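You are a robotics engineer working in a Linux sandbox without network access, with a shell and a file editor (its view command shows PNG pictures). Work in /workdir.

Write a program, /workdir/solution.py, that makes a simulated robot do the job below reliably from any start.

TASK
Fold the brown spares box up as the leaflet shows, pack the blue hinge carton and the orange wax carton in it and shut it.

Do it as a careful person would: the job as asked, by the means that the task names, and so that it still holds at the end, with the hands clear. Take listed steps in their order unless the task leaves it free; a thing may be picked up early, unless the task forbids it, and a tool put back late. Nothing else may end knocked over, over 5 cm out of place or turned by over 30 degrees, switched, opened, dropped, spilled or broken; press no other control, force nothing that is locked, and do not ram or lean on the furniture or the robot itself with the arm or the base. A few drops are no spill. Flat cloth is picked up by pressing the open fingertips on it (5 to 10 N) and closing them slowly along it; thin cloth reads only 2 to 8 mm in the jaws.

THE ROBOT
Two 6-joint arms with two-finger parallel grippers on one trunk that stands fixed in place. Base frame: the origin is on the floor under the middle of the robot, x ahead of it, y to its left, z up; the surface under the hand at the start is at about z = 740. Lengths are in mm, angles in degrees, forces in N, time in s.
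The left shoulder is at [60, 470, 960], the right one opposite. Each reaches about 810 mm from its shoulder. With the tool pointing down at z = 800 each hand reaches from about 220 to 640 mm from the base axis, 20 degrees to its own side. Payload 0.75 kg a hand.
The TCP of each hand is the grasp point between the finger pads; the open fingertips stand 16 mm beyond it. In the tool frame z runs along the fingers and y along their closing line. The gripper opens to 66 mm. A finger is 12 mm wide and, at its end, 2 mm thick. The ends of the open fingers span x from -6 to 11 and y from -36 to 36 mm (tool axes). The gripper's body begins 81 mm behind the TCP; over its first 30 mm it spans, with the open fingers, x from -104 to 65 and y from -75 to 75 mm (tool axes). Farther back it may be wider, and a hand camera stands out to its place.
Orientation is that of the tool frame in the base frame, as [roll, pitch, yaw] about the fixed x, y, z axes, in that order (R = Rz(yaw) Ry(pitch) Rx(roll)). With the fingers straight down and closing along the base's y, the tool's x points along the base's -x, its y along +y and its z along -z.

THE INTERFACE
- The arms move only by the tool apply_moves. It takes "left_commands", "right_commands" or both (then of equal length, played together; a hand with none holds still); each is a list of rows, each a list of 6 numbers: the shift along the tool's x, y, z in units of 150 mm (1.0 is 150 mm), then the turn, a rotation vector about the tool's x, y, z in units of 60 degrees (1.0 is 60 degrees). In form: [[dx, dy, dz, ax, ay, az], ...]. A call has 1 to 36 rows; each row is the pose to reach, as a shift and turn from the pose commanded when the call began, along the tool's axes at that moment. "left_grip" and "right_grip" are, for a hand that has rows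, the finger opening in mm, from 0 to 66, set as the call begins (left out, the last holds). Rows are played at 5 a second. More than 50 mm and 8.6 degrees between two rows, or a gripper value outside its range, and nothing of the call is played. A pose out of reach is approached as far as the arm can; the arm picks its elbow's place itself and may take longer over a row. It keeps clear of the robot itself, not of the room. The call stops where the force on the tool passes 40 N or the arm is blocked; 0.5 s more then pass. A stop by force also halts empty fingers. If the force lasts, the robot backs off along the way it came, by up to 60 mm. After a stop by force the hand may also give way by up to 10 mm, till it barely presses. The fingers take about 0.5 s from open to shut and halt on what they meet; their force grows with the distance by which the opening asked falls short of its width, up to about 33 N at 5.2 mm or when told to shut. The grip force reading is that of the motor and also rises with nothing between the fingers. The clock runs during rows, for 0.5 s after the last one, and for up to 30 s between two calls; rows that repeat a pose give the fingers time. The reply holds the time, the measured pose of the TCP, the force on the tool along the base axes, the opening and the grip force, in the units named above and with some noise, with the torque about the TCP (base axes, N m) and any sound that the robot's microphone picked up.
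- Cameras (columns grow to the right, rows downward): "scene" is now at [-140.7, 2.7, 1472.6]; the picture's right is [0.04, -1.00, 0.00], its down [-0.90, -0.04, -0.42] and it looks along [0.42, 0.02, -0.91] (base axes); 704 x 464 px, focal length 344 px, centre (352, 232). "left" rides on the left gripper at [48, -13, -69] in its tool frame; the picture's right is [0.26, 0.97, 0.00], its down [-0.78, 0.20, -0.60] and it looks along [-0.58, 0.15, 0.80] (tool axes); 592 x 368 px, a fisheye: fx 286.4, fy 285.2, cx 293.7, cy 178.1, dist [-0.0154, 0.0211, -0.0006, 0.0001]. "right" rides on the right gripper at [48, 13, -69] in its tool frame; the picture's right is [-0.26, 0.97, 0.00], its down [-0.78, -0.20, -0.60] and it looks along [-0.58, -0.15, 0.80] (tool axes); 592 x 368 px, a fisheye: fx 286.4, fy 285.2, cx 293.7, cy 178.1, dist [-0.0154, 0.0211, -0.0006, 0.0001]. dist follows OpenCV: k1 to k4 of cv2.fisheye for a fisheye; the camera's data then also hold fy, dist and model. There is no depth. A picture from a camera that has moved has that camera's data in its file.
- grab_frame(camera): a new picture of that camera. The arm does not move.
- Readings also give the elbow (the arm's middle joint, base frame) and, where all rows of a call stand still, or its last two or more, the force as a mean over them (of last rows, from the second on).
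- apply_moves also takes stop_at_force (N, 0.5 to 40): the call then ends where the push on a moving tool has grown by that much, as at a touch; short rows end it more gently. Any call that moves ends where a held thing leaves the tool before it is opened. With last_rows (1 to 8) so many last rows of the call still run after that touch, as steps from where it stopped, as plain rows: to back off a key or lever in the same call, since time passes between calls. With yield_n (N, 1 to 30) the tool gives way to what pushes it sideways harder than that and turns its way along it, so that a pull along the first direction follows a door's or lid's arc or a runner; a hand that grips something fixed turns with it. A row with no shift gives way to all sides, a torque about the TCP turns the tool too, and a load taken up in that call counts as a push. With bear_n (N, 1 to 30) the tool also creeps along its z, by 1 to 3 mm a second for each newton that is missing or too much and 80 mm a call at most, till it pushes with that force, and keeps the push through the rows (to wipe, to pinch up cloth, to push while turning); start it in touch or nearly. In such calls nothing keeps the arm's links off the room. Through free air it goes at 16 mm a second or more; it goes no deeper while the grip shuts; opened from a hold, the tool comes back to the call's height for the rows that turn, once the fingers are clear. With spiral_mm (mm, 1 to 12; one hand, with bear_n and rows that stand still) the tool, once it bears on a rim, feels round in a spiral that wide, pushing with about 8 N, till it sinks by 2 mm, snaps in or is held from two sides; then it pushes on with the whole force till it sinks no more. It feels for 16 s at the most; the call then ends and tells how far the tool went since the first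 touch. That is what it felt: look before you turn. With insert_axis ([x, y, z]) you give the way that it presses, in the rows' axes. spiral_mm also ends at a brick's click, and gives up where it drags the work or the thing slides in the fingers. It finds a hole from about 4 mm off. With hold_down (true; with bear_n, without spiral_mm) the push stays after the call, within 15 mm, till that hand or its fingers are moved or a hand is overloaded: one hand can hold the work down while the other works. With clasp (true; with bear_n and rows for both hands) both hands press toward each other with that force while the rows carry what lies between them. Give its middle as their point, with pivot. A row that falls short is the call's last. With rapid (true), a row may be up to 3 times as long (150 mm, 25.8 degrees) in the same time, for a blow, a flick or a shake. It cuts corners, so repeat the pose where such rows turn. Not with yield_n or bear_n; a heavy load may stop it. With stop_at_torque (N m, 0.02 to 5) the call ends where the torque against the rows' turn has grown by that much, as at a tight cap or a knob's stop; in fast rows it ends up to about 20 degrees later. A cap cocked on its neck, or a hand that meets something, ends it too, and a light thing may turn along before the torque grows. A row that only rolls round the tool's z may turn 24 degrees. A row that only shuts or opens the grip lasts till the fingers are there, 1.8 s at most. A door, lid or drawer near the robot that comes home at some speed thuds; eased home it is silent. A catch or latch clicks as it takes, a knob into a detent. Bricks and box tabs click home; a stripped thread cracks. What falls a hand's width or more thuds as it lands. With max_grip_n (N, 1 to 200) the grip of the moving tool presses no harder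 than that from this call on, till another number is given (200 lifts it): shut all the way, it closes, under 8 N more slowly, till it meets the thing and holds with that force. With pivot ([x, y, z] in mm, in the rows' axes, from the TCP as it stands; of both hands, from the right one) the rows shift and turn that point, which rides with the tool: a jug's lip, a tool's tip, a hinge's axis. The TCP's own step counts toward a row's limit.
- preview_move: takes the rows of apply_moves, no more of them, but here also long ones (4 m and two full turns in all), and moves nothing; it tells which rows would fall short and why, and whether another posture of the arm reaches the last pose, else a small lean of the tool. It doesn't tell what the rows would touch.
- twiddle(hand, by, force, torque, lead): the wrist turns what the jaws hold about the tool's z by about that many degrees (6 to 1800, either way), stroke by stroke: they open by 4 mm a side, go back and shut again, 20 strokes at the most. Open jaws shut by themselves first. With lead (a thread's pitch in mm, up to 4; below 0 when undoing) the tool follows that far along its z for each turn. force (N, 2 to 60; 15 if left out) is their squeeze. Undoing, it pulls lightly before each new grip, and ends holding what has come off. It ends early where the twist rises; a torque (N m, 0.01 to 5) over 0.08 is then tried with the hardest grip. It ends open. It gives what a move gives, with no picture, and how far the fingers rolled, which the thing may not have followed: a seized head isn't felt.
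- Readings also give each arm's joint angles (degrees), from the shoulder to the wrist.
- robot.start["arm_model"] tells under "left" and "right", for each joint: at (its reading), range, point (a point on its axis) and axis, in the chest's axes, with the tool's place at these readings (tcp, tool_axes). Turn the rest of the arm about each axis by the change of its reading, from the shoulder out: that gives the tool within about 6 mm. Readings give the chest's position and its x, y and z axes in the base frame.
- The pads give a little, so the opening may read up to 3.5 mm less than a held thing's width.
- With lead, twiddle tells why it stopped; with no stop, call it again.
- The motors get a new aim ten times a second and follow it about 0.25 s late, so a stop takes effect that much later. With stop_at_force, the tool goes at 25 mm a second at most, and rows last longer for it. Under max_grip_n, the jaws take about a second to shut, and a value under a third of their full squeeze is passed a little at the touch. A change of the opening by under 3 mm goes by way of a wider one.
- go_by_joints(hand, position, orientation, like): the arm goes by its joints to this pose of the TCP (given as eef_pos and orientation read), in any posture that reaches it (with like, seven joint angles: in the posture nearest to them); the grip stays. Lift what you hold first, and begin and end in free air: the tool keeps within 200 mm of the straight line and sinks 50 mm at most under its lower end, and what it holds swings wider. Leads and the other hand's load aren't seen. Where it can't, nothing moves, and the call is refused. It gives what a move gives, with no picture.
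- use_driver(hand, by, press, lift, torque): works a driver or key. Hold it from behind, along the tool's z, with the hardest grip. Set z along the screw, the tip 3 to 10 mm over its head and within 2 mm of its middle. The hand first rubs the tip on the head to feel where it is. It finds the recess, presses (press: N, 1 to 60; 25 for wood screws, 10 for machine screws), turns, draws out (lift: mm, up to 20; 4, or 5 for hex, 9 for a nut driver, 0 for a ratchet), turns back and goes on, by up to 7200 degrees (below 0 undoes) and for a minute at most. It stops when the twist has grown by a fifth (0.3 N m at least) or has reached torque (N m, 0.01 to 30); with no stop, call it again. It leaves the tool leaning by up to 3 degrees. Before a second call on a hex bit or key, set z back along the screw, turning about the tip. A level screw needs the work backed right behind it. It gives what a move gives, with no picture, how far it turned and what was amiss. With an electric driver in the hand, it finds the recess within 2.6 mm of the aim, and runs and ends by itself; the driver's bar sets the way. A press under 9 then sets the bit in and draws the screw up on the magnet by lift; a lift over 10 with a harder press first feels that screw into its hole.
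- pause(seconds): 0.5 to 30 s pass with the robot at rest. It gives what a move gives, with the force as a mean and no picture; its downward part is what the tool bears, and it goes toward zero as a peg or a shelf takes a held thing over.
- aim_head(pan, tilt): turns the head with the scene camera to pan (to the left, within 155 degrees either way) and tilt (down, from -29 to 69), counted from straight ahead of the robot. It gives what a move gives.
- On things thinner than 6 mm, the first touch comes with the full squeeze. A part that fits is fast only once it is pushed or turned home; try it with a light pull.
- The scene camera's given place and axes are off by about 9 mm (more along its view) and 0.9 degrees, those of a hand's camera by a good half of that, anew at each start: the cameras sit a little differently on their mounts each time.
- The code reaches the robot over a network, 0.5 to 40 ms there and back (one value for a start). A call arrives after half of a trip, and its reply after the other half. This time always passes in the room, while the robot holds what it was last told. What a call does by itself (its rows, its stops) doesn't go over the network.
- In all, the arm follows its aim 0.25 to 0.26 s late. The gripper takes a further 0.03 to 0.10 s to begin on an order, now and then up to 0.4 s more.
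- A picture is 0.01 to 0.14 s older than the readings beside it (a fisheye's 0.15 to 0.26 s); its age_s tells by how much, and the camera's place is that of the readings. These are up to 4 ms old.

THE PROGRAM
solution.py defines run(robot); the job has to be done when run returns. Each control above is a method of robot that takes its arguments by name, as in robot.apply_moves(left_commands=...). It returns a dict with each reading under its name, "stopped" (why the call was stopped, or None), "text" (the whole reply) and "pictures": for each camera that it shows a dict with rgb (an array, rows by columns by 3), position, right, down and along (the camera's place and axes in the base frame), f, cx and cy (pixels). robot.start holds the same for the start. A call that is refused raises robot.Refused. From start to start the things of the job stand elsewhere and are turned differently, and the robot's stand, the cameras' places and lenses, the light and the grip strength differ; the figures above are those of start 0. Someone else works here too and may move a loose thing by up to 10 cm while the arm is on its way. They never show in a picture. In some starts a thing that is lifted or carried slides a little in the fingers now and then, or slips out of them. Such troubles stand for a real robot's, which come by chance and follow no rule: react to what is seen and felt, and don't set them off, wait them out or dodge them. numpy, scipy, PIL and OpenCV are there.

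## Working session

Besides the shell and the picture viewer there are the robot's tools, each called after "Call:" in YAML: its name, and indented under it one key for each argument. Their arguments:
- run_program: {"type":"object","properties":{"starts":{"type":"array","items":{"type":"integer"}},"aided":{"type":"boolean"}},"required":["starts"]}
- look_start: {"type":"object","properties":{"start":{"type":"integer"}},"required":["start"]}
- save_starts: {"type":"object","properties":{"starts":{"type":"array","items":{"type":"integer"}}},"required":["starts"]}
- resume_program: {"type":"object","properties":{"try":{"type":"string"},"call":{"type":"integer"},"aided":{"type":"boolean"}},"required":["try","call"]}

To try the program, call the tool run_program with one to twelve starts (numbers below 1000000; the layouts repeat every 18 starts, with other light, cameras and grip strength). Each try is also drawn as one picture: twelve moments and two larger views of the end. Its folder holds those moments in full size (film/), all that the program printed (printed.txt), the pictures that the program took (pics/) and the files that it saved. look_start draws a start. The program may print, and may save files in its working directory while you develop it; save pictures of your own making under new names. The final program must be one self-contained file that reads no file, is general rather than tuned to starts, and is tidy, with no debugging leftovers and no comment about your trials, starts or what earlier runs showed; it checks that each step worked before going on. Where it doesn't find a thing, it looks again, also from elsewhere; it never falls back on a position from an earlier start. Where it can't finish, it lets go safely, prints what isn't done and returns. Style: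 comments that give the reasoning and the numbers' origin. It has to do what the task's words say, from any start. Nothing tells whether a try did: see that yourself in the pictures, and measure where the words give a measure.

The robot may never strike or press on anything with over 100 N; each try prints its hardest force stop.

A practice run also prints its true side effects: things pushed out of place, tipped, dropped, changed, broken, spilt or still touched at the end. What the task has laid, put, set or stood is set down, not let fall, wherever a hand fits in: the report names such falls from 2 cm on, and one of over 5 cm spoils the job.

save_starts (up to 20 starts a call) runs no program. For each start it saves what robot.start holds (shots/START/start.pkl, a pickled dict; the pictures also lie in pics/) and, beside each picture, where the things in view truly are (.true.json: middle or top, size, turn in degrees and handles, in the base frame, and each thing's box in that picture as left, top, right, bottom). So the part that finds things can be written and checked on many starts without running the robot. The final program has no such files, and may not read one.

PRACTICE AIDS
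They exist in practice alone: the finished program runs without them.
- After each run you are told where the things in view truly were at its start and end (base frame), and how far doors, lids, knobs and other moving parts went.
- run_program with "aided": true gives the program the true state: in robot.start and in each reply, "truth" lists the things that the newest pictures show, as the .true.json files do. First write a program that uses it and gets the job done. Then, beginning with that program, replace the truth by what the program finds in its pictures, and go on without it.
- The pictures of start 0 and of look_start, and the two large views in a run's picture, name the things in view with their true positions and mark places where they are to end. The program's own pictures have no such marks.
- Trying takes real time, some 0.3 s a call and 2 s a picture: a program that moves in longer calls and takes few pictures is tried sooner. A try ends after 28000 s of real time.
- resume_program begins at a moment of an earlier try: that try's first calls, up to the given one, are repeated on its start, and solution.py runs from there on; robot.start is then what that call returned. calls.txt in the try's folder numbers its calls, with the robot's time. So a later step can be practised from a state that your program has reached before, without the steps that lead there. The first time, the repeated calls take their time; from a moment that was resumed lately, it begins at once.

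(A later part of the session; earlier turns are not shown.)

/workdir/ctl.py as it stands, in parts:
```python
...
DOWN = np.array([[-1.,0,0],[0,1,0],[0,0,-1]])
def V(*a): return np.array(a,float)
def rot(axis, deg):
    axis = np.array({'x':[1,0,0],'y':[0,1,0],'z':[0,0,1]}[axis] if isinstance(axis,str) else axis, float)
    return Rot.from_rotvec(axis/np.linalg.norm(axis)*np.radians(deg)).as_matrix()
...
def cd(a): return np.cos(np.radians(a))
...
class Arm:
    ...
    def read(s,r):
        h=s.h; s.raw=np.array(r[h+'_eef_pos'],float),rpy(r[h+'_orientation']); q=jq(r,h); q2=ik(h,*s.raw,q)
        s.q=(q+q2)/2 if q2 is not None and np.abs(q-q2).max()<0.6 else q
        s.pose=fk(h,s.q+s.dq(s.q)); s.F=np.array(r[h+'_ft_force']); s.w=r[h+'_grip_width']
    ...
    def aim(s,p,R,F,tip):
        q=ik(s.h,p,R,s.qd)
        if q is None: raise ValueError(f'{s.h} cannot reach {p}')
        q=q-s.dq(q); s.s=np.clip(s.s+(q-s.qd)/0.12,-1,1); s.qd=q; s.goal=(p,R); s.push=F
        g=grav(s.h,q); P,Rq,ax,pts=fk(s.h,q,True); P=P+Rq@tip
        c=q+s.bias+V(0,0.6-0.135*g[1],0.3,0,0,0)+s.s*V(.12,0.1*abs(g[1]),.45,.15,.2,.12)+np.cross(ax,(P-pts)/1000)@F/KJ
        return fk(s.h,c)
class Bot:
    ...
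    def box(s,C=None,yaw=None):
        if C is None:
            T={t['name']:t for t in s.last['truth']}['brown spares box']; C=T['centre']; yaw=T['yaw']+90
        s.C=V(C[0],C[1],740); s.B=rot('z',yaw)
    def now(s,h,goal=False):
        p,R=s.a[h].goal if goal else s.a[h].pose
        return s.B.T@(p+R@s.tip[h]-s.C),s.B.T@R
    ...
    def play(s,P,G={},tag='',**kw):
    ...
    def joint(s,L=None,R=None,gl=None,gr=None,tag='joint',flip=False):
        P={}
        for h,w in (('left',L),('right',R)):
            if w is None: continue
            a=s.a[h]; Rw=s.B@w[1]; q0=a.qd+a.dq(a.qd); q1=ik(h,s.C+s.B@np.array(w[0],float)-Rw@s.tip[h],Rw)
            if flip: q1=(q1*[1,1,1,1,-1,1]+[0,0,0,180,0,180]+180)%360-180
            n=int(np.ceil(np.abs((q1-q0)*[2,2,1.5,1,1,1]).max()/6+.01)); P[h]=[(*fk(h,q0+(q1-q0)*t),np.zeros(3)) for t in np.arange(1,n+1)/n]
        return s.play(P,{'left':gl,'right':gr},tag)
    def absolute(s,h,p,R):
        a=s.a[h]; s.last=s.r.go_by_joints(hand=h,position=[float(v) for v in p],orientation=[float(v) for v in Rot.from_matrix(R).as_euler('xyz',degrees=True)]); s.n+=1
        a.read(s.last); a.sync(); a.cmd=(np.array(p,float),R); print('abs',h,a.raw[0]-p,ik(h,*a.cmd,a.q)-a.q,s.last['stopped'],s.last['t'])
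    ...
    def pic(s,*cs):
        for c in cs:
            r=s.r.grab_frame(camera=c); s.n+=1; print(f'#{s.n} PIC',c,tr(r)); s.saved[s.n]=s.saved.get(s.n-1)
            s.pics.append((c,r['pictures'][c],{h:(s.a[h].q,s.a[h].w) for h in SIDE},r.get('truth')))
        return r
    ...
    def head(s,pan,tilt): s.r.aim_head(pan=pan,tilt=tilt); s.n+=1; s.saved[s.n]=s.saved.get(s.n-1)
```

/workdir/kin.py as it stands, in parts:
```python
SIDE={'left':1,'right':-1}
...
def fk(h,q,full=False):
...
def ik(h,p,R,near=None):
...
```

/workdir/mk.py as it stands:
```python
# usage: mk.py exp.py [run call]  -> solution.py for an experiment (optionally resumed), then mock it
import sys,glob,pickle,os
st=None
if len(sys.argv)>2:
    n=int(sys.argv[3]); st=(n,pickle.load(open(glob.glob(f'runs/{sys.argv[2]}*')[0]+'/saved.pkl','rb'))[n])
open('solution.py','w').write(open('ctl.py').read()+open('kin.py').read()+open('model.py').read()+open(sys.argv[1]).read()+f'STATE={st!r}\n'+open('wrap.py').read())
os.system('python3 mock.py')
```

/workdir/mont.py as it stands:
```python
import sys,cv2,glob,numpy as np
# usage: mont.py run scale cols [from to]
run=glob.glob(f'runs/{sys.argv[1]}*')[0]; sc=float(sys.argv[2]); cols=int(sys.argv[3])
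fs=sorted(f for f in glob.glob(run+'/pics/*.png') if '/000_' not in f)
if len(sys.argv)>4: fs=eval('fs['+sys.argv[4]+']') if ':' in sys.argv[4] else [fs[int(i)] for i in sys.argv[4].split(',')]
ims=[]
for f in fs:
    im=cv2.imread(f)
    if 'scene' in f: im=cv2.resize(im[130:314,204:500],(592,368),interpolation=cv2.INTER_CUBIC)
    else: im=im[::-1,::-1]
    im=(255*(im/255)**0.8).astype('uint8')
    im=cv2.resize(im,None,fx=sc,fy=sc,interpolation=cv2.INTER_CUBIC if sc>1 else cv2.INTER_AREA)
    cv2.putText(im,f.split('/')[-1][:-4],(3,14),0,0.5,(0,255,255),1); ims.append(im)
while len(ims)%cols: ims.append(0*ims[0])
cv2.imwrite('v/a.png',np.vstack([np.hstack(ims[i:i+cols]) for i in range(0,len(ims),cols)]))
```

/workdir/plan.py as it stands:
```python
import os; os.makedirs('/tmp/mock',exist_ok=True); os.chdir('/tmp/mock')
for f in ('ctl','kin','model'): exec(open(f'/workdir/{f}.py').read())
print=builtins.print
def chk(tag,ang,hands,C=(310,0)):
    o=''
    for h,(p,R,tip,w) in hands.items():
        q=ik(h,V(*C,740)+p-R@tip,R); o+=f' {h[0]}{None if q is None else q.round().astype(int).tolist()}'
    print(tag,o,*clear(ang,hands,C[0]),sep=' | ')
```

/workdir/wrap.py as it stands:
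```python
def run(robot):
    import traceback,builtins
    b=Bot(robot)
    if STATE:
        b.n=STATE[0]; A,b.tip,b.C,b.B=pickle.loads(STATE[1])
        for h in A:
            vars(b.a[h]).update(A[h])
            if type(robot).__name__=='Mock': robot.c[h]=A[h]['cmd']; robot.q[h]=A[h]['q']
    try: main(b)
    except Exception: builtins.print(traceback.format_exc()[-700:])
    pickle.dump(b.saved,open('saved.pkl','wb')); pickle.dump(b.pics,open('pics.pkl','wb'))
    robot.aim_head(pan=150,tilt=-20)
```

```bash
cd /workdir && tail -30 runs/010_start3/log.txt | cut -c1-170; cat > t.py <<'E'
exec(open('/workdir/plan.py').read())
for tau in (0,20,30):
  for phi in (-2,25,55):
    R=rot('x',phi)@rot('y',-tau)@DOWN
    chk(f'liw {tau} {phi}',{'liw':max(phi,0)},{'left':(V(0,176,3),R,V(2,-34,16),66)},(304,30))
E
python3 t.py
```

```text
#31  L [  8.5 236.8  12.6] e[ 8.5 18.8 -1.4] F[ 6 15 -9] w66.0 box 305,28,741 y-4 t0 liw=5 lwt=4 
#32  L [  8.3 235.9  16. ] e[ 8.3 17.9 -2. ] F[ 6 13 -9] w66.0 box 305,28,741 y-4 t0 liw=6 lwt=6 
#33  L [  8.3 234.7  20.3] e[ 8.3 16.7 -1.7] F[ 5 11 -8] w66.0 box 305,28,741 y-4 t0 liw=8 lwt=8 
#34  L [  8.5 233.1  25.8] e[ 8.5 15.1 -0.2] F[ 6 10 -7] w66.0 box 305,28,741 y-4 t0 liw=11 lwt=10 
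#35  L [  8.2 231.2  30.5] e[ 8.2 13.2  0.5] F[ 8  6 -8] w66.0 box 305,28,741 y-4 t0 liw=12 lwt=13 
#36  L [  7.5 216.3  49.8] e[ 7.5 13.1  4. ] F[-3 12  2] w65.8 box 305,28,741 y-4 t0 liw=36 lwt=13 
#37  L [  6.6 201.8  63.8] e[6.6 7.8 2.1] F[ 0  4 -6] w66.0 box 305,28,741 y-4 t0 liw=48 low=4 lwt=14 
#38  L [  0.1 184.3  75.7] e[ 0.1  2.  -0.1] F[-1  2 -8] w66.0 box 305,28,741 y-4 t0 liw=21 
#39 PIC left box 305,28,741 y-4 t0 liw=21 
#40  L [ -2.9 201.5  38. ] e[-2.9 -0.4  2.3] F[ 2 -3  4] w66.0 box 305,28,741 y-4 t0 liw=21 
#41  L [  0.8 206.7  19. ] e[ 0.8 -0.3  3.6] F[-6  1  6] w66.0 box 305,28,741 y-4 t0 liw=17 
#42  L [  0.1 184.3  78.1] e[0.1 2.1 2.4] F[ 0  2 -8] w66.0 box 305,28,741 y-4 t0 liw=17 
#43  L [  1.1 163.7  92.3] e[ 1.1  3.2 -0.2] F[ 0  2 -7] w66.0 box 305,28,741 y-4 t0 liw=17 
#44  L [  1.1 138.7 103.3] e[1.1 3.5 0.4] F[ 0  1 -7] w66.0 box 305,28,741 y-4 t0 liw=17 
#45  L [  1.2 112.4 107.3] e[1.2 4.4 0.8] F[-7  5  3] w66.0 box 305,28,741 y-4 t0 liw=17 
#46 PIC left box 305,28,741 y-4 t0 liw=17 
#47  L [ -0.8 129.  104.2] e[-0.8  2.8 -0.7] F[ 8 -5 -7] w66.0 box 305,28,741 y-4 t0 liw=17 
#48  L [ -1.8 147.3 100.3] e[-1.8  3.4  0.1] F[ 8 -6 -8] w66.0 box 305,28,741 y-4 t0 liw=17 
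#49  L [ -1.1 162.9  94.2] e[-1.1  2.4  1.7] F[ 1 -3  4] w66.0 box 305,28,741 y-4 t0 liw=17 
#50  L [ -1.8 177.9  82.4] e[-1.8  2.4  0.5] F[ 2 -2  3] w66.0 box 305,28,741 y-4 t0 liw=17 
#51  L [ -2.2 190.6  70.6] e[-2.2  2.1  1.6] F[ 1 -1  4] w66.0 box 305,28,741 y-4 t0 liw=17 
#52  L [ -2.9 199.8  55.5] e[-2.9  0.9  1.5] F[ 2 -1  5] w66.0 box 305,28,741 y-4 t0 liw=17 
#53  L [ -4.3 206.8  38.4] e[-4.3  0.1  1. ] F[-2  0  4] w66.0 box 305,28,741 y-4 t0 liw=17 
#54 PIC left box 305,28,741 y-4 t0 liw=17 
box 305,28,741 y-4 t0 liw=17 
liw 0 -2 |  l[42, 23, 125, 3, 31, 40]
liw 0 25 |  l[53, 33, 107, -17, 62, 64]
liw 0 55 |  l[60, 51, 83, -25, 97, 68] | l.f--low 1@14
liw 20 -2 |  l[52, 21, 136, -57, 17, 107] | l.f+-table -1
liw 20 25 |  l[62, 29, 118, -38, 52, 86]
liw 20 55 |  l[67, 47, 95, -38, 86, 77] | l.f--low -1@14
liw 30 -2 |  l[58, 22, 140, -91, 24, 146] | l.f+-table -2 | l.cam-chest 20
liw 30 25 |  l[66, 29, 122, -51, 51, 101] | l.cam-chest 20
liw 30 55 |  l[71, 45, 101, -45, 82, 82] | l.f--low -1@21 | l.f--lwt 0@14 | l.rail-base 7 | l.rail-fw 5 | l.cam-chest 20 | l.wrist-chest 14
```

```bash
cd /workdir && cat > e2.py <<'E'
def ratchet(b,h,P0,d,L,R0,strokes,press=18):
    """P0 hinge point, d outward unit, R0 tool frame at rest"""
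    H=h[0].upper(); g='g'+h[0]; ax=np.cross(d,[0,0,1.]); sg=np.sign(R0[:,1]@d)
    def go(w,grip=None,**k): return b.go(**{H:w,g:grip},**k)
    def tip(w): b.tip[h]=V(2,-sg*(w/2+.3),16)
    tip(66); P=P0+d*(L+4-66.6)
    b.joint(**{H:(P+[0,0,40],rot(ax,-2)@R0)})
    go((P+[0,0,8],),66,step=12)
    go([(P,),(None,None,[0,0,-press])],step=3,tag='down')
    F=[0,0,-press]; rest=0
    for a in strokes:
        w=L*cd(rest)-(3 if rest else 0); tip(w)
        go([(P,None,F)]*4,max(w-8,0),max_grip_n=10,tag='pinch')
        go((P,rot(ax,20)@R0,F),tag='rock')
        go((P,rot(ax,a)@R0,F),tag='rock')
        tip(66)
        go([(P,None,F)]*2+[(P,rot(ax,-2)@R0,F)],66,tag='back')
        rest=rest+a-27
    for w in (45,30,15,3):
        tip(w); go([(P,R0,F)]*2,w if w>3 else 0,max_grip_n=200,tag='close')
    P=P+d*3+[0,0,2]
    for a in (0,15,30,45,60):
        tip(3); go([(P,rot(ax,a)@R0,[0,0,-5])]*2,0,tag=f'bend {a}')
        go([(P,None,[0,0,-5])]+[(P,rot(ax,max(a-30,-30))@R0,[0,0,-5])],tag='relax')
        b.tip[h]=V(2,0,16); p,R=b.now(h,True)
        go([(p-R[:,2]*2,),(p-R[:,2]*20,)],14,step=10,tag='loose'); go((p-R[:,2]*25,),50,tag='free')
        go([(None,)]*2,10,tag=None);go((p,),tag=None,step=12);go([(None,)]*2,0,tag=None)
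    go((p-R[:,2]*70,),14)
def main(b):
    b.box([304,30],-3.3)
    b.head(0,55)
    b.absolute('left',V(350,330,950),DOWN); b.absolute('right',V(350,-300,950),DOWN)
    b.pic('scene')
    ratchet(b,'left',V(0,178.1,3),V(0,1,0),61.6,DOWN,(55,55))
    b.pic('scene','left')
E
python3 mk.py e2.py
```

```text
mock ok 58 calls 3 pics 66 s
```

Call:
run_program:
  starts: [3]
  aided: true

```text
start 3: the program ran to its end; ended at 77 s after 58 calls; force stops 8, the hardest at 51 N; side effects: none; picture: runs/011_start3/film.png
truly, at the start (base frame, mm): brown spares box middle [304.0, 30.0, 741.0], turned -93.0 degrees; blue hinge carton middle [433.0, 365.0, 749.0], turned 136.0 degrees; brown spares box inside top [308.0, 30.0, 743.0], turned -93.0 degrees; orange wax carton middle [458.0, -264.0, 749.0], turned 51.0 degrees; brown spares box left wall top middle [314.0, 205.0, 741.0], turned to 0.0 degrees (shut 90.0, open 0.0); brown spares box left outer wall middle [312.0, 170.0, 741.0], turned to 0.0 degrees (shut 90.0, open 0.0); brown spares box left back ear middle [408.0, 159.0, 741.0], turned to 0.0 degrees (shut 90.0, open 0.0); brown spares box left inner wall middle [316.0, 239.0, 741.0], turned to 0.0 degrees (shut 90.0, open 0.0); brown spares box right outer wall middle [296.0, -110.0, 741.0], turned to 0.0 degrees (shut 90.0, open 0.0); brown spares box right back ear middle [392.0, -110.0, 741.0], turned to 0.0 degrees (shut 90.0, open 0.0); brown spares box right wall top middle [294.0, -144.0, 741.0], turned to 0.0 degrees (shut 90.0, open 0.0); brown spares box right inner wall middle [292.0, -179.0, 741.0], turned to 0.0 degrees (shut 90.0, open 0.0); brown spares box right front ear middle [199.0, -99.0, 741.0], turned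 to -0.0 degrees (shut 90.0, open 0.0); brown spares box left front ear middle [215.0, 170.0, 741.0], turned to -0.0 degrees (shut 90.0, open 0.0); brown spares box left lid wing middle [507.0, 139.0, 741.0], turned to 0.0 degrees (shut 90.0, open 0.0); brown spares box back wall middle [402.0, 24.0, 741.0], turned to -0.0 degrees (shut 90.0, open 0.0)
truly, at the end (base frame, mm): brown spares box middle [310.0, 21.0, 742.0], turned -93.0 degrees; blue hinge carton middle [433.0, 365.0, 749.0], turned 136.0 degrees; brown spares box inside top [314.0, 21.0, 743.0], turned -93.0 degrees; orange wax carton middle [458.0, -264.0, 749.0], turned 51.0 degrees; brown spares box left outer wall middle [317.0, 161.0, 742.0], turned to 0.0 degrees (shut 90.0, open 0.0); brown spares box left wall top middle [319.0, 195.0, 742.0], turned to -0.4 degrees (shut 90.0, open 0.0); brown spares box left inner wall middle [321.0, 230.0, 742.0], turned to 0.4 degrees (shut 90.0, open 0.0); brown spares box left front ear middle [220.0, 161.0, 742.0], turned to 0.1 degrees (shut 90.0, open 0.0); brown spares box left back ear middle [414.0, 150.0, 742.0], turned to 0.0 degrees (shut 90.0, open 0.0); brown spares box front wall middle [212.0, 26.0, 742.0], turned to 0.3 degrees (shut 90.0, open 0.0); brown spares box back wall middle [408.0, 16.0, 741.0], turned to -0.0 degrees (shut 90.0, open 0.0); brown spares box left lid wing middle [512.0, 131.0, 742.0], turned to 0.2 degrees (shut 90.0, open 0.0); brown spares box right inner wall middle [299.0, -188.0, 742.0], turned to -0.0 degrees (shut 90.0, open 0.0); brown spares box right wall top middle [300.0, -154.0, 742.0], turned to -0.1 degrees (shut 90.0, open 0.0); brown spares box lid middle [504.0, 10.0, 742.0], turned to 0.0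 degrees (shut 90.0, open 0.0); brown spares box right back ear middle [399.0, -119.0, 742.0], turned to 0.1 degrees (shut 90.0, open 0.0)
truly, parts that move: brown spares box left wall top turns from 90 (shut) to 0 (open) degrees: 0 at the start, -1.2 to 0 on the way, -0.4 at the end; brown spares box left outer wall turns from 90 (shut) to 0 (open) degrees: 0 at the start, 0 to 0.2 on the way, 0 at the end; brown spares box left back ear turns from 90 (shut) to 0 (open) degrees: 0 at the start, 0 to 0 on the way, 0 at the end; brown spares box left inner wall turns from 90 (shut) to 0 (open) degrees: 0 at the start, 0 to 1.3 on the way, 0.4 at the end; brown spares box right outer wall turns from 90 (shut) to 0 (open) degrees: 0 at the start, 0 to 0 on the way, -0 at the end; brown spares box right back ear turns from 90 (shut) to 0 (open) degrees: 0 at the start, 0 to 0.1 on the way, 0.1 at the end; brown spares box right wall top turns from 90 (shut) to 0 (open) degrees: 0 at the start, -0.1 to 0 on the way, -0.1 at the end; brown spares box right inner wall turns from 90 (shut) to 0 (open) degrees: 0 at the start, 0 to 0 on the way, -0 at the end
```

```bash
cd /workdir && head -28 runs/011*/log.txt | cut -c1-200; python3 mont.py 011 0.8 3
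```

```text
abs left [-1.  -0.8 -6.5] [-0.1 -1.2  0.1 -0.2 -0.2 -0.2] None 2.5
abs right [-2.1  0.3 -7.9] [-0.1 -1.3 -0.1 -0.2 -0.2  0.2] None 4.1
#4 PIC scene box 304,30,741 y-3 t0 
#5 joint L [ -3.9 182.   37. ] e[-3.9  4.9 -6. ] F[ 1 -1  5] w66.0 box 304,30,741 y-3 t0 
#6  L [ -5.7 181.9   5.3] e[-5.7  4.8 -5.7] F[0 0 8] w65.8 box 304,30,741 y-3 t0 
   NOTE stops so far 1, the hardest at 46 N
   NOTE stopped in row 4 (left hand) the force on the tool passed its limit at 46 N (the readings are from after the stop); the commanded pose is now the measured one
STOP stopped in row 4 (left hand): the force on the tool passed its limit at 46 N (the readings are from after the stop); the commanded pose is now the measured one
#7 down L [ -5.4 181.6   5.1] e[0. 0. 0.] F[-3  2  5] w65.8 box 304,30,742 y-3 t0 liw=1 lwt=-1 
   NOTE stops so far 2, the hardest at 46 N
   NOTE stopped in row 4 (left hand) the force on the tool passed its limit at 40 N (the readings are from after the stop); the commanded pose is now the measured one
STOP stopped in row 4 (left hand): the force on the tool passed its limit at 40 N (the readings are from after the stop); the commanded pose is now the measured one
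#8 pinch L [ -5.6 179.6   5.2] e[0. 0. 0.] F[-2  2  1] w56.4 box 304,30,742 y-4 t0 liw=1 lwt=-1 
   NOTE stops so far 2, the hardest at 46 N
#9 rock L [ -5.1 178.5   4.1] e[-5.1  1.4  1.1] F[-10  10  33] w56.4 box 304,29,742 y-3 t0 liw=1 lwt=-1 
   NOTE stops so far 2, the hardest at 46 N
#10 rock L [ -4.1 177.1   2.6] e[-4.1  0.  -0.4] F[-11  12  33] w54.2 box 304,29,742 y-3 t0 liw=1 lwt=-1 
   NOTE stops so far 3, the hardest at 46 N
   NOTE stopped in row 1 (left hand) the force on the tool passed its limit at 46 N (the readings are from after the stop); the commanded pose is now the measured one
STOP stopped in row 1 (left hand): the force on the tool passed its limit at 46 N (the readings are from after the stop); the commanded pose is now the measured one
#11 back L [ -3.7 178.1   5.1] e[0. 0. 0.] F[-2  4  2] w59.5 box 304,29,742 y-3 t0 liw=1 lwt=-1 
   NOTE stops so far 3, the hardest at 46 N
#12 pinch L [ -2.  176.6   2.1] e[-2.  -0.5 -0.9] F[-5  3 30] w42.7 box 304,29,742 y-3 t0 liw=1 lwt=-1 
   NOTE stops so far 3, the hardest at 46 N
#13 rock L [ -2.1 176.4   3.8] e[-2.1 -0.7  0.8] F[ 4 -5 15] w42.7 box 304,30,742 y-3 t0 liw=1 lwt=-1 
   NOTE stops so far 3, the hardest at 46 N
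#14 rock L [ -1.9 175.8   0.9] e[-1.9 -1.3 -2.1] F[-7 11 31] w39.6 box 304,30,742 y-3 t0 liw=1 lwt=-1 
   NOTE stops so far 4, the hardest at 51 N
```

View /workdir/runs/011_start3/film.png

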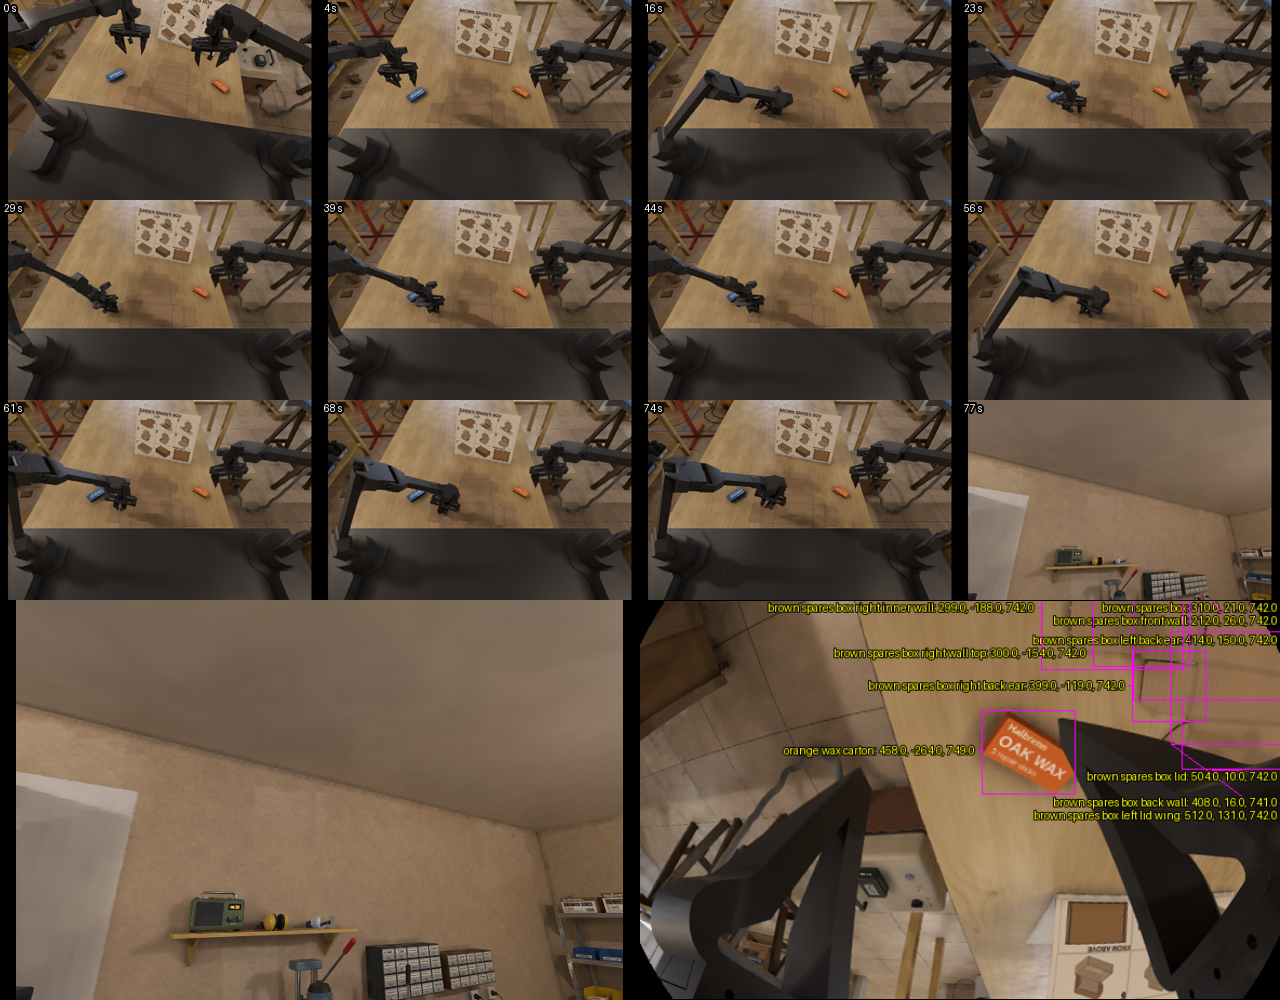

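```bash
cd /workdir && cat > e3.py <<'E'
def main(b):
    b.box([304,30],0)
    b.absolute('left',V(350,330,950),DOWN); b.absolute('right',V(350,-300,950),DOWN)
    rng=np.random.default_rng(1); D=[]
    for h in SIDE: b.a[h].aim=lambda p,R,F,tip:(p,R)
    Q={h:ik(h,*b.a[h].cmd) for h in SIDE}
    def mv(T):
        n=max(int(np.ceil(np.abs((T[h]-Q[h])*[2,2,1.5,1,1,1]).max()/7+.01)) for h in SIDE)
        b.play({h:[(*fk(h,Q[h]+(T[h]-Q[h])*t),0) for t in np.arange(1,n+1)/n] for h in SIDE},tag=None); Q.update(T)
        D.append({h:(Q[h].copy(),b.a[h].q.copy(),b.a[h].F,np.array(b.last[h+'_torque'])) for h in SIDE})
    for i in range(14):
        T={}
        for h in SIDE:
            while True:
                s=SIDE[h]; p=V(rng.uniform(300,480),s*rng.uniform(130,250),rng.uniform(820,900)); R=aim(-s*rng.uniform(20,110),rng.uniform(25,110),rng.uniform(-90,90))
                q=ik(h,p,R)
                if q is not None and 20<q[4]<110 and abs(q[3])<130 and abs(q[5])<150 and 40<q[2]<160: break
            T[h]=q
        mv(T); mv(T)
        for k in range(8):
            sc=[.3,.3,1,1,1,3,.5,.5][k]
            mv({h:Q[h]+rng.normal(size=6)*sc for h in SIDE})
    pickle.dump(D,open('servo.pkl','wb'))
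E
python3 mk.py e3.py
```

```text
ent call last):
  File "/workdir/solution.py", line 249, in run
    try: main(b)
         ~~~~^^^
  File "/workdir/solution.py", line 235, in main
    mv(T); mv(T)
    ~~^^^
  File "/workdir/solution.py", line 225, in mv
    b.play({h:[(*fk(h,Q[h]+(T[h]-Q[h])*t),0) for t in np.arange(1,n+1)/n] for h in SIDE},tag=None); Q.update(T)
    ~~~~~~^^^^^^^^^^^^^^^^^^^^^^^^^^^^^^^^^^^^^^^^^^^^^^^^^^^^^^^^^^^^^^^^^^^^^^^^^^^^^^^^^^^^^^^^
  File "/workdir/solution.py", line 97, in play
    s.saved[s.n]=pickle.dumps(({h:vars(s.a[h]) for h in SIDE},s.tip,s.C,s.B))
                 ~~~~~~~~~~~~^^^^^^^^^^^^^^^^^^^^^^^^^^^^^^^^^^^^^^^^^^^^^^^^
AttributeError: Can't get local object 'main.<locals>.<lambda>'

mock ok 4 calls 0 pics 6 s
```

Call:
run_program:
  starts: [3,7]
  aided: true

```text
start 3: the program ran to its end; ended at 10 s after 4 calls; force stops 0; side effects: none; picture: runs/012_start3/film.png
truly, at the start (base frame, mm): brown spares box middle [304.0, 30.0, 741.0], turned -93.0 degrees; blue hinge carton middle [433.0, 365.0, 749.0], turned 136.0 degrees; brown spares box inside top [308.0, 30.0, 743.0], turned -93.0 degrees; orange wax carton middle [458.0, -264.0, 749.0], turned 51.0 degrees; brown spares box left wall top middle [314.0, 205.0, 741.0], turned to 0.0 degrees (shut 90.0, open 0.0); brown spares box left outer wall middle [312.0, 170.0, 741.0], turned to 0.0 degrees (shut 90.0, open 0.0); brown spares box left back ear middle [408.0, 159.0, 741.0], turned to 0.0 degrees (shut 90.0, open 0.0); brown spares box left inner wall middle [316.0, 239.0, 741.0], turned to 0.0 degrees (shut 90.0, open 0.0); brown spares box right outer wall middle [296.0, -110.0, 741.0], turned to 0.0 degrees (shut 90.0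, open 0.0); brown spares box right back ear middle [392.0, -110.0, 741.0], turned to 0.0 degrees (shut 90.0, open 0.0); brown spares box right wall top middle [294.0, -144.0, 741.0], turned to 0.0 degrees (shut 90.0, open 0.0); brown spares box right inner wall middle [292.0, -179.0, 741.0], turned to 0.0 degrees (shut 90.0, open 0.0); brown spares box right front ear middle [199.0, -99.0, 741.0], turned to -0.0 degrees (shut 90.0, open 0.0); brown spares box left front ear middle [215.0, 170.0, 741.0], turned to -0.0 degrees (shut 90.0, open 0.0); brown spares box left lid wing middle [507.0, 139.0, 741.0], turned to 0.0 degrees (shut 90.0, open 0.0); brown spares box back wall middle [402.0, 24.0, 741.0], turned to -0.0 degrees (shut 90.0, open 0.0)
truly, at the end (base frame, mm): brown spares box middle [304.0, 30.0, 741.0], turned -93.0 degrees; blue hinge carton middle [433.0, 365.0, 749.0], turned 136.0 degrees; brown spares box inside top [308.0, 30.0, 743.0], turned -93.0 degrees; orange wax carton middle [458.0, -264.0, 749.0], turned 51.0 degrees; brown spares box left inner wall middle [316.0, 239.0, 741.0], turned to 0.0 degrees (shut 90.0, open 0.0); brown spares box left back ear middle [408.0, 159.0, 741.0], turned to 0.0 degrees (shut 90.0, open 0.0); brown spares box left wall top middle [314.0, 205.0, 741.0], turned to 0.0 degrees (shut 90.0, open 0.0); brown spares box left outer wall middle [312.0, 170.0, 741.0], turned to 0.0 degrees (shut 90.0, open 0.0); brown spares box right lid wing middle [492.0, -102.0, 741.0], turned to 0.0 degrees (shut 90.0, open 0.0); brown spares box right back ear middle [392.0, -110.0, 741.0], turned to 0.0 degrees (shut 90.0, open 0.0); brown spares box left lid wing middle [507.0, 139.0, 741.0], turned to 0.0 degrees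 (shut 90.0, open 0.0); brown spares box right inner wall middle [292.0, -179.0, 741.0], turned to 0.0 degrees (shut 90.0, open 0.0); brown spares box right wall top middle [294.0, -144.0, 741.0], turned to 0.0 degrees (shut 90.0, open 0.0); brown spares box right outer wall middle [296.0, -110.0, 741.0], turned to 0.0 degrees (shut 90.0, open 0.0); brown spares box left front ear middle [215.0, 170.0, 741.0], turned to -0.0 degrees (shut 90.0, open 0.0); brown spares box lid middle [498.0, 19.0, 741.0], turned to -0.0 degrees (shut 90.0, open 0.0)
truly, parts that move: brown spares box left wall top turns from 90 (shut) to 0 (open) degrees: 0 at the start, 0 to 0 on the way, 0 at the end; brown spares box left outer wall turns from 90 (shut) to 0 (open) degrees: 0 at the start, 0 to 0 on the way, 0 at the end; brown spares box left back ear turns from 90 (shut) to 0 (open) degrees: 0 at the start, 0 to 0 on the way, 0 at the end; brown spares box left inner wall turns from 90 (shut) to 0 (open) degrees: 0 at the start, 0 to 0 on the way, 0 at the end; brown spares box right outer wall turns from 90 (shut) to 0 (open) degrees: 0 at the start, 0 to 0 on the way, 0 at the end; brown spares box right back ear turns from 90 (shut) to 0 (open) degrees: 0 at the start, 0 to 0 on the way, 0 at the end; brown spares box right wall top turns from 90 (shut) to 0 (open) degrees: 0 at the start, 0 to 0 on the way, 0 at the end; brown spares box right inner wall turns from 90 (shut) to 0 (open) degrees: 0 at the start, 0 to 0 on the way, 0 at the end
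Traceback (most recent call last):
  File "solution.py", line 249, in run
    try: main(b)
         ~~~~^^^
  File "solution.py", line 235, in main
    mv(T); mv(T)
    ~~^^^
  File "solution.py", line 225, in mv
    b.play({h:[(*fk(h,Q[h]+(T[h]-Q[h])*t),0) for t in np.arange(1,n+1)/n] for h in SIDE},tag=None); Q.update(T)
    ~~~~~~^^^^^^^^^^^^^^^^^^^^^^^^^^^^^^^^^^^^^^^^^^^^^^^^^^^^^^^^^^^^^^^^^^^^^^^^^^^^^^^^^^^^^^^^
  File "solution.py", line 97, in play
    s.saved[s.n]=pickle.dumps(({h:vars(s.a[h]) for h in SIDE},s.tip,s.C,s.B))
                 ~~~~~~~~~~~~^^^^^^^^^^^^^^^^^^^^^^^^^^^^^^^^^^^^^^^^^^^^^^^^
AttributeError: Can't get local object 'main.<locals>.<lambda>'

start 7: the program ran to its end; ended at 10 s after 4 calls; force stops 0; side effects: none; picture: runs/012_start7/film.png
truly, at the start (base frame, mm): brown spares box middle [357.0, 13.0, 741.0], turned -123.0 degrees; blue hinge carton middle [319.0, 422.0, 749.0], turned 35.0 degrees; brown spares box inside top [361.0, 11.0, 743.0], turned -123.0 degrees; orange wax carton middle [579.0, -344.0, 749.0], turned -177.0 degrees; brown spares box left front ear middle [350.0, 179.0, 741.0], turned to -0.0 degrees (shut 90.0, open 0.0); brown spares box left inner wall middle [472.0, 188.0, 741.0], turned to 0.0 degrees (shut 90.0, open 0.0); brown spares box left wall top middle [453.0, 159.0, 741.0], turned to 0.0 degrees (shut 90.0, open 0.0); brown spares box left outer wall middle [434.0, 130.0, 741.0], turned to 0.0 degrees (shut 90.0, open 0.0); brown spares box right outer wall middle [281.0, -104.0, 741.0], turned to 0.0 degrees (shut 90.0, open 0.0); brown spares box right back ear middle [364.0, -153.0, 741.0], turned to 0.0 degrees (shut 90.0, open 0.0); brown spares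 box right wall top middle [262.0, -133.0, 741.0], turned to 0.0 degrees (shut 90.0, open 0.0); brown spares box right inner wall middle [243.0, -162.0, 741.0], turned to 0.0 degrees (shut 90.0, open 0.0); brown spares box back wall middle [439.0, -41.0, 741.0], turned to -0.0 degrees (shut 90.0, open 0.0); brown spares box right front ear middle [203.0, -47.0, 741.0], turned to -0.0 degrees (shut 90.0, open 0.0); brown spares box right lid wing middle [455.0, -195.0, 741.0], turned to 0.0 degrees (shut 90.0, open 0.0); brown spares box left back ear middle [512.0, 73.0, 741.0], turned to 0.0 degrees (shut 90.0, open 0.0)
truly, at the end (base frame, mm): brown spares box middle [357.0, 13.0, 741.0], turned -123.0 degrees; blue hinge carton middle [319.0, 422.0, 749.0], turned 35.0 degrees; brown spares box inside top [361.0, 11.0, 743.0], turned -123.0 degrees; orange wax carton middle [579.0, -344.0, 749.0], turned -177.0 degrees; brown spares box left front ear middle [350.0, 179.0, 741.0], turned to -0.0 degrees (shut 90.0, open 0.0); brown spares box right lid wing middle [455.0, -195.0, 741.0], turned to 0.0 degrees (shut 90.0, open 0.0); brown spares box left inner wall middle [472.0, 188.0, 741.0], turned to 0.0 degrees (shut 90.0, open 0.0); brown spares box left wall top middle [453.0, 159.0, 741.0], turned to 0.0 degrees (shut 90.0, open 0.0); brown spares box right back ear middle [364.0, -153.0, 741.0], turned to 0.0 degrees (shut 90.0, open 0.0); brown spares box left outer wall middle [434.0, 130.0, 741.0], turned to 0.0 degrees (shut 90.0, open 0.0); brown spares box lid middle [520.0, -94.0, 741.0], turned to -0.0 degrees (shut 90.0, open 0.0); brown spares box back wall middle [439.0, -41.0, 741.0], turned to -0.0 degrees (shut 90.0, open 0.0); brown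 spares box tuck flap middle [598.0, -145.0, 741.0], turned to -0.0 degrees (shut 90.0, open 0.0); brown spares box right outer wall middle [281.0, -104.0, 741.0], turned to 0.0 degrees (shut 90.0, open 0.0); brown spares box right wall top middle [262.0, -133.0, 741.0], turned to 0.0 degrees (shut 90.0, open 0.0); brown spares box front wall middle [276.0, 66.0, 741.0], turned to 0.0 degrees (shut 90.0, open 0.0)
truly, parts that move: brown spares box left front ear turns from 90 (shut) to 0 (open) degrees: -0 at the start, -0 to -0 on the way, -0 at the end; brown spares box left inner wall turns from 90 (shut) to 0 (open) degrees: 0 at the start, 0 to 0 on the way, 0 at the end; brown spares box left wall top turns from 90 (shut) to 0 (open) degrees: 0 at the start, 0 to 0 on the way, 0 at the end; brown spares box left outer wall turns from 90 (shut) to 0 (open) degrees: 0 at the start, 0 to 0 on the way, 0 at the end; brown spares box right outer wall turns from 90 (shut) to 0 (open) degrees: 0 at the start, 0 to 0 on the way, 0 at the end; brown spares box right back ear turns from 90 (shut) to 0 (open) degrees: 0 at the start, 0 to 0 on the way, 0 at the end; brown spares box right wall top turns from 90 (shut) to 0 (open) degrees: 0 at the start, 0 to 0 on the way, 0 at the end; brown spares box right inner wall turns from 90 (shut) to 0 (open) degrees: 0 at the start, 0 to 0 on the way, 0 at the end
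Traceback (most recent call last):
  File "solution.py", line 249, in run
    try: main(b)
         ~~~~^^^
  File "solution.py", line 235, in main
    mv(T); mv(T)
    ~~^^^
  File "solution.py", line 225, in mv
    b.play({h:[(*fk(h,Q[h]+(T[h]-Q[h])*t),0) for t in np.arange(1,n+1)/n] for h in SIDE},tag=None); Q.update(T)
    ~~~~~~^^^^^^^^^^^^^^^^^^^^^^^^^^^^^^^^^^^^^^^^^^^^^^^^^^^^^^^^^^^^^^^^^^^^^^^^^^^^^^^^^^^^^^^^
  File "solution.py", line 97, in play
    s.saved[s.n]=pickle.dumps(({h:vars(s.a[h]) for h in SIDE},s.tip,s.C,s.B))
                 ~~~~~~~~~~~~^^^^^^^^^^^^^^^^^^^^^^^^^^^^^^^^^^^^^^^^^^^^^^^^
AttributeError: Can't get local object 'main.<locals>.<lambda>'
```

```bash
cd /workdir && sed -i 's/    for h in SIDE: b.a\[h\].aim=lambda p,R,F,tip:(p,R)/    Arm.aim=lambda s,p,R,F,tip:(p,R)/' e3.py && python3 mk.py e3.py
```

```text
mock ok 150 calls 0 pics 158 s
```

Call:
run_program:
  starts: [3,7]
  aided: true

```text
start 3: the program ran to its end; ended at 170 s after 150 calls; force stops 0; side effects: none; picture: runs/013_start3/film.png
truly, at the start (base frame, mm): brown spares box middle [304.0, 30.0, 741.0], turned -93.0 degrees; blue hinge carton middle [433.0, 365.0, 749.0], turned 136.0 degrees; brown spares box inside top [308.0, 30.0, 743.0], turned -93.0 degrees; orange wax carton middle [458.0, -264.0, 749.0], turned 51.0 degrees; brown spares box left wall top middle [314.0, 205.0, 741.0], turned to 0.0 degrees (shut 90.0, open 0.0); brown spares box left outer wall middle [312.0, 170.0, 741.0], turned to 0.0 degrees (shut 90.0, open 0.0); brown spares box left back ear middle [408.0, 159.0, 741.0], turned to 0.0 degrees (shut 90.0, open 0.0); brown spares box left inner wall middle [316.0, 239.0, 741.0], turned to 0.0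 degrees (shut 90.0, open 0.0); brown spares box right outer wall middle [296.0, -110.0, 741.0], turned to 0.0 degrees (shut 90.0, open 0.0); brown spares box right back ear middle [392.0, -110.0, 741.0], turned to 0.0 degrees (shut 90.0, open 0.0); brown spares box right wall top middle [294.0, -144.0, 741.0], turned to 0.0 degrees (shut 90.0, open 0.0); brown spares box right inner wall middle [292.0, -179.0, 741.0], turned to 0.0 degrees (shut 90.0, open 0.0); brown spares box right front ear middle [199.0, -99.0, 741.0], turned to -0.0 degrees (shut 90.0, open 0.0); brown spares box left front ear middle [215.0, 170.0, 741.0], turned to -0.0 degrees (shut 90.0, open 0.0); brown spares box left lid wing middle [507.0, 139.0, 741.0], turned to 0.0 degrees (shut 90.0, open 0.0); brown spares box back wall middle [402.0, 24.0, 741.0], turned to -0.0 degrees (shut 90.0, open 0.0)
truly, at the end (base frame, mm): brown spares box middle [302.0, 28.0, 742.0], turned -93.0 degrees; blue hinge carton middle [433.0, 365.0, 749.0], turned 136.0 degrees; brown spares box inside top [306.0, 28.0, 743.0], turned -93.0 degrees; orange wax carton middle [409.0, -276.0, 749.0], turned 52.0 degrees; brown spares box left back ear middle [405.0, 158.0, 742.0], turned to 0.0 degrees (shut 90.0, open 0.0); brown spares box left lid wing middle [504.0, 140.0, 742.0], turned to 0.0 degrees (shut 90.0, open 0.0); brown spares box right lid wing middle [493.0, -101.0, 742.0], turned to 0.0 degrees (shut 90.0, open 0.0); brown spares box left outer wall middle [309.0, 168.0, 742.0], turned to 0.0 degrees (shut 90.0, open 0.0); brown spares box left wall top middle [310.0, 203.0, 742.0], turned to -0.0 degrees (shut 90.0, open 0.0); brown spares box right back ear middle [393.0, -111.0, 742.0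], turned to 0.0 degrees (shut 90.0, open 0.0); brown spares box left inner wall middle [312.0, 237.0, 742.0], turned to -0.0 degrees (shut 90.0, open 0.0); brown spares box back wall middle [400.0, 24.0, 741.0], turned to 0.0 degrees (shut 90.0, open 0.0); brown spares box lid middle [497.0, 19.0, 742.0], turned to 0.0 degrees (shut 90.0, open 0.0); brown spares box right wall top middle [294.0, -147.0, 742.0], turned to -0.0 degrees (shut 90.0, open 0.0); brown spares box right inner wall middle [293.0, -181.0, 742.0], turned to -0.0 degrees (shut 90.0, open 0.0); brown spares box right outer wall middle [296.0, -112.0, 742.0], turned to 0.0 degrees (shut 90.0, open 0.0)
truly, parts that move: brown spares box left wall top turns from 90 (shut) to 0 (open) degrees: 0 at the start, 0 to 0 on the way, -0 at the end; brown spares box left outer wall turns from 90 (shut) to 0 (open) degrees: 0 at the start, 0 to 0 on the way, 0 at the end; brown spares box left back ear turns from 90 (shut) to 0 (open) degrees: 0 at the start, 0 to 0 on the way, 0 at the end; brown spares box left inner wall turns from 90 (shut) to 0 (open) degrees: 0 at the start, 0 to 0 on the way, -0 at the end; brown spares box right outer wall turns from 90 (shut) to 0 (open) degrees: 0 at the start, 0 to 0 on the way, 0 at the end; brown spares box right back ear turns from 90 (shut) to 0 (open) degrees: 0 at the start, 0 to 0 on the way, 0 at the end; brown spares box right wall top turns from 90 (shut) to 0 (open) degrees: 0 at the start, 0 to 0 on the way, -0 at the end; brown spares box right inner wall turns from 90 (shut) to 0 (open) degrees: 0 at the start, 0 to 0 on the way, -0 at the end

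start 7: the program ran to its end; ended at 169 s after 150 calls; force stops 0; side effects: none; picture: runs/013_start7/film.png
truly, at the start (base frame, mm): brown spares box middle [357.0, 13.0, 741.0], turned -123.0 degrees; blue hinge carton middle [319.0, 422.0, 749.0], turned 35.0 degrees; brown spares box inside top [361.0, 11.0, 743.0], turned -123.0 degrees; orange wax carton middle [579.0, -344.0, 749.0], turned -177.0 degrees; brown spares box left front ear middle [350.0, 179.0, 741.0], turned to -0.0 degrees (shut 90.0, open 0.0); brown spares box left inner wall middle [472.0, 188.0, 741.0], turned to 0.0 degrees (shut 90.0, open 0.0); brown spares box left wall top middle [453.0, 159.0, 741.0], turned to 0.0 degrees (shut 90.0, open 0.0); brown spares box left outer wall middle [434.0, 130.0, 741.0], turned to 0.0 degrees (shut 90.0, open 0.0); brown spares box right outer wall middle [281.0, -104.0, 741.0], turned to 0.0 degrees (shut 90.0, open 0.0); brown spares box right back ear middle [364.0, -153.0, 741.0], turned to 0.0 degrees (shut 90.0, open 0.0); brown spares box right wall top middle [262.0, -133.0, 741.0], turned to 0.0 degrees (shut 90.0, open 0.0); brown spares box right inner wall middle [243.0, -162.0, 741.0], turned to 0.0 degrees (shut 90.0, open 0.0); brown spares box back wall middle [439.0, -41.0, 741.0], turned to -0.0 degrees (shut 90.0, open 0.0); brown spares box right front ear middle [203.0, -47.0, 741.0], turned to -0.0 degrees (shut 90.0, open 0.0); brown spares box right lid wing middle [455.0, -195.0, 741.0], turned to 0.0 degrees (shut 90.0, open 0.0); brown spares box left back ear middle [512.0, 73.0, 741.0], turned to 0.0 degrees (shut 90.0, open 0.0)
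truly, at the end (base frame, mm): brown spares box middle [357.0, 13.0, 741.0], turned -123.0 degrees; blue hinge carton middle [319.0, 422.0, 749.0], turned 35.0 degrees; brown spares box inside top [361.0, 11.0, 743.0], turned -123.0 degrees; orange wax carton middle [579.0, -344.0, 749.0], turned -177.0 degrees; brown spares box left wall top middle [453.0, 159.0, 741.0], turned to 0.0 degrees (shut 90.0, open 0.0); brown spares box left outer wall middle [434.0, 130.0, 741.0], turned to 0.0 degrees (shut 90.0, open 0.0); brown spares box left inner wall middle [472.0, 188.0, 741.0], turned to 0.0 degrees (shut 90.0, open 0.0); brown spares box right lid wing middle [455.0, -195.0, 741.0], turned to 0.0 degrees (shut 90.0, open 0.0); brown spares box left front ear middle [350.0, 179.0, 741.0], turned to -0.0 degrees (shut 90.0, open 0.0); brown spares box lid middle [520.0, -94.0, 741.0], turned to -0.0 degrees (shut 90.0, open 0.0); brown spares box right back ear middle [364.0, -153.0, 741.0], turned to 0.0 degrees (shut 90.0, open 0.0); brown spares box left back ear middle [512.0, 73.0, 741.0], turned to 0.0 degrees (shut 90.0, open 0.0); brown spares box back wall middle [439.0, -41.0, 741.0], turned to -0.0 degrees (shut 90.0, open 0.0); brown spares box tuck flap middle [598.0, -145.0, 741.0], turned to -0.0 degrees (shut 90.0, open 0.0); brown spares box front wall middle [276.0, 66.0, 741.0], turned to 0.0 degrees (shut 90.0, open 0.0); brown spares box right outer wall middle [281.0, -104.0, 741.0], turned to 0.0 degrees (shut 90.0, open 0.0)
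truly, parts that move: brown spares box left front ear turns from 90 (shut) to 0 (open) degrees: -0 at the start, -0 to -0 on the way, -0 at the end; brown spares box left inner wall turns from 90 (shut) to 0 (open) degrees: 0 at the start, 0 to 0 on the way, 0 at the end; brown spares box left wall top turns from 90 (shut) to 0 (open) degrees: 0 at the start, 0 to 0 on the way, 0 at the end; brown spares box left outer wall turns from 90 (shut) to 0 (open) degrees: 0 at the start, 0 to 0 on the way, 0 at the end; brown spares box right outer wall turns from 90 (shut) to 0 (open) degrees: 0 at the start, 0 to 0 on the way, 0 at the end; brown spares box right back ear turns from 90 (shut) to 0 (open) degrees: 0 at the start, 0 to 0 on the way, 0 at the end; brown spares box right wall top turns from 90 (shut) to 0 (open) degrees: 0 at the start, 0 to 0 on the way, 0 at the end; brown spares box right inner wall turns from 90 (shut) to 0 (open) degrees: 0 at the start, 0 to 0 on the way, 0 at the end
```

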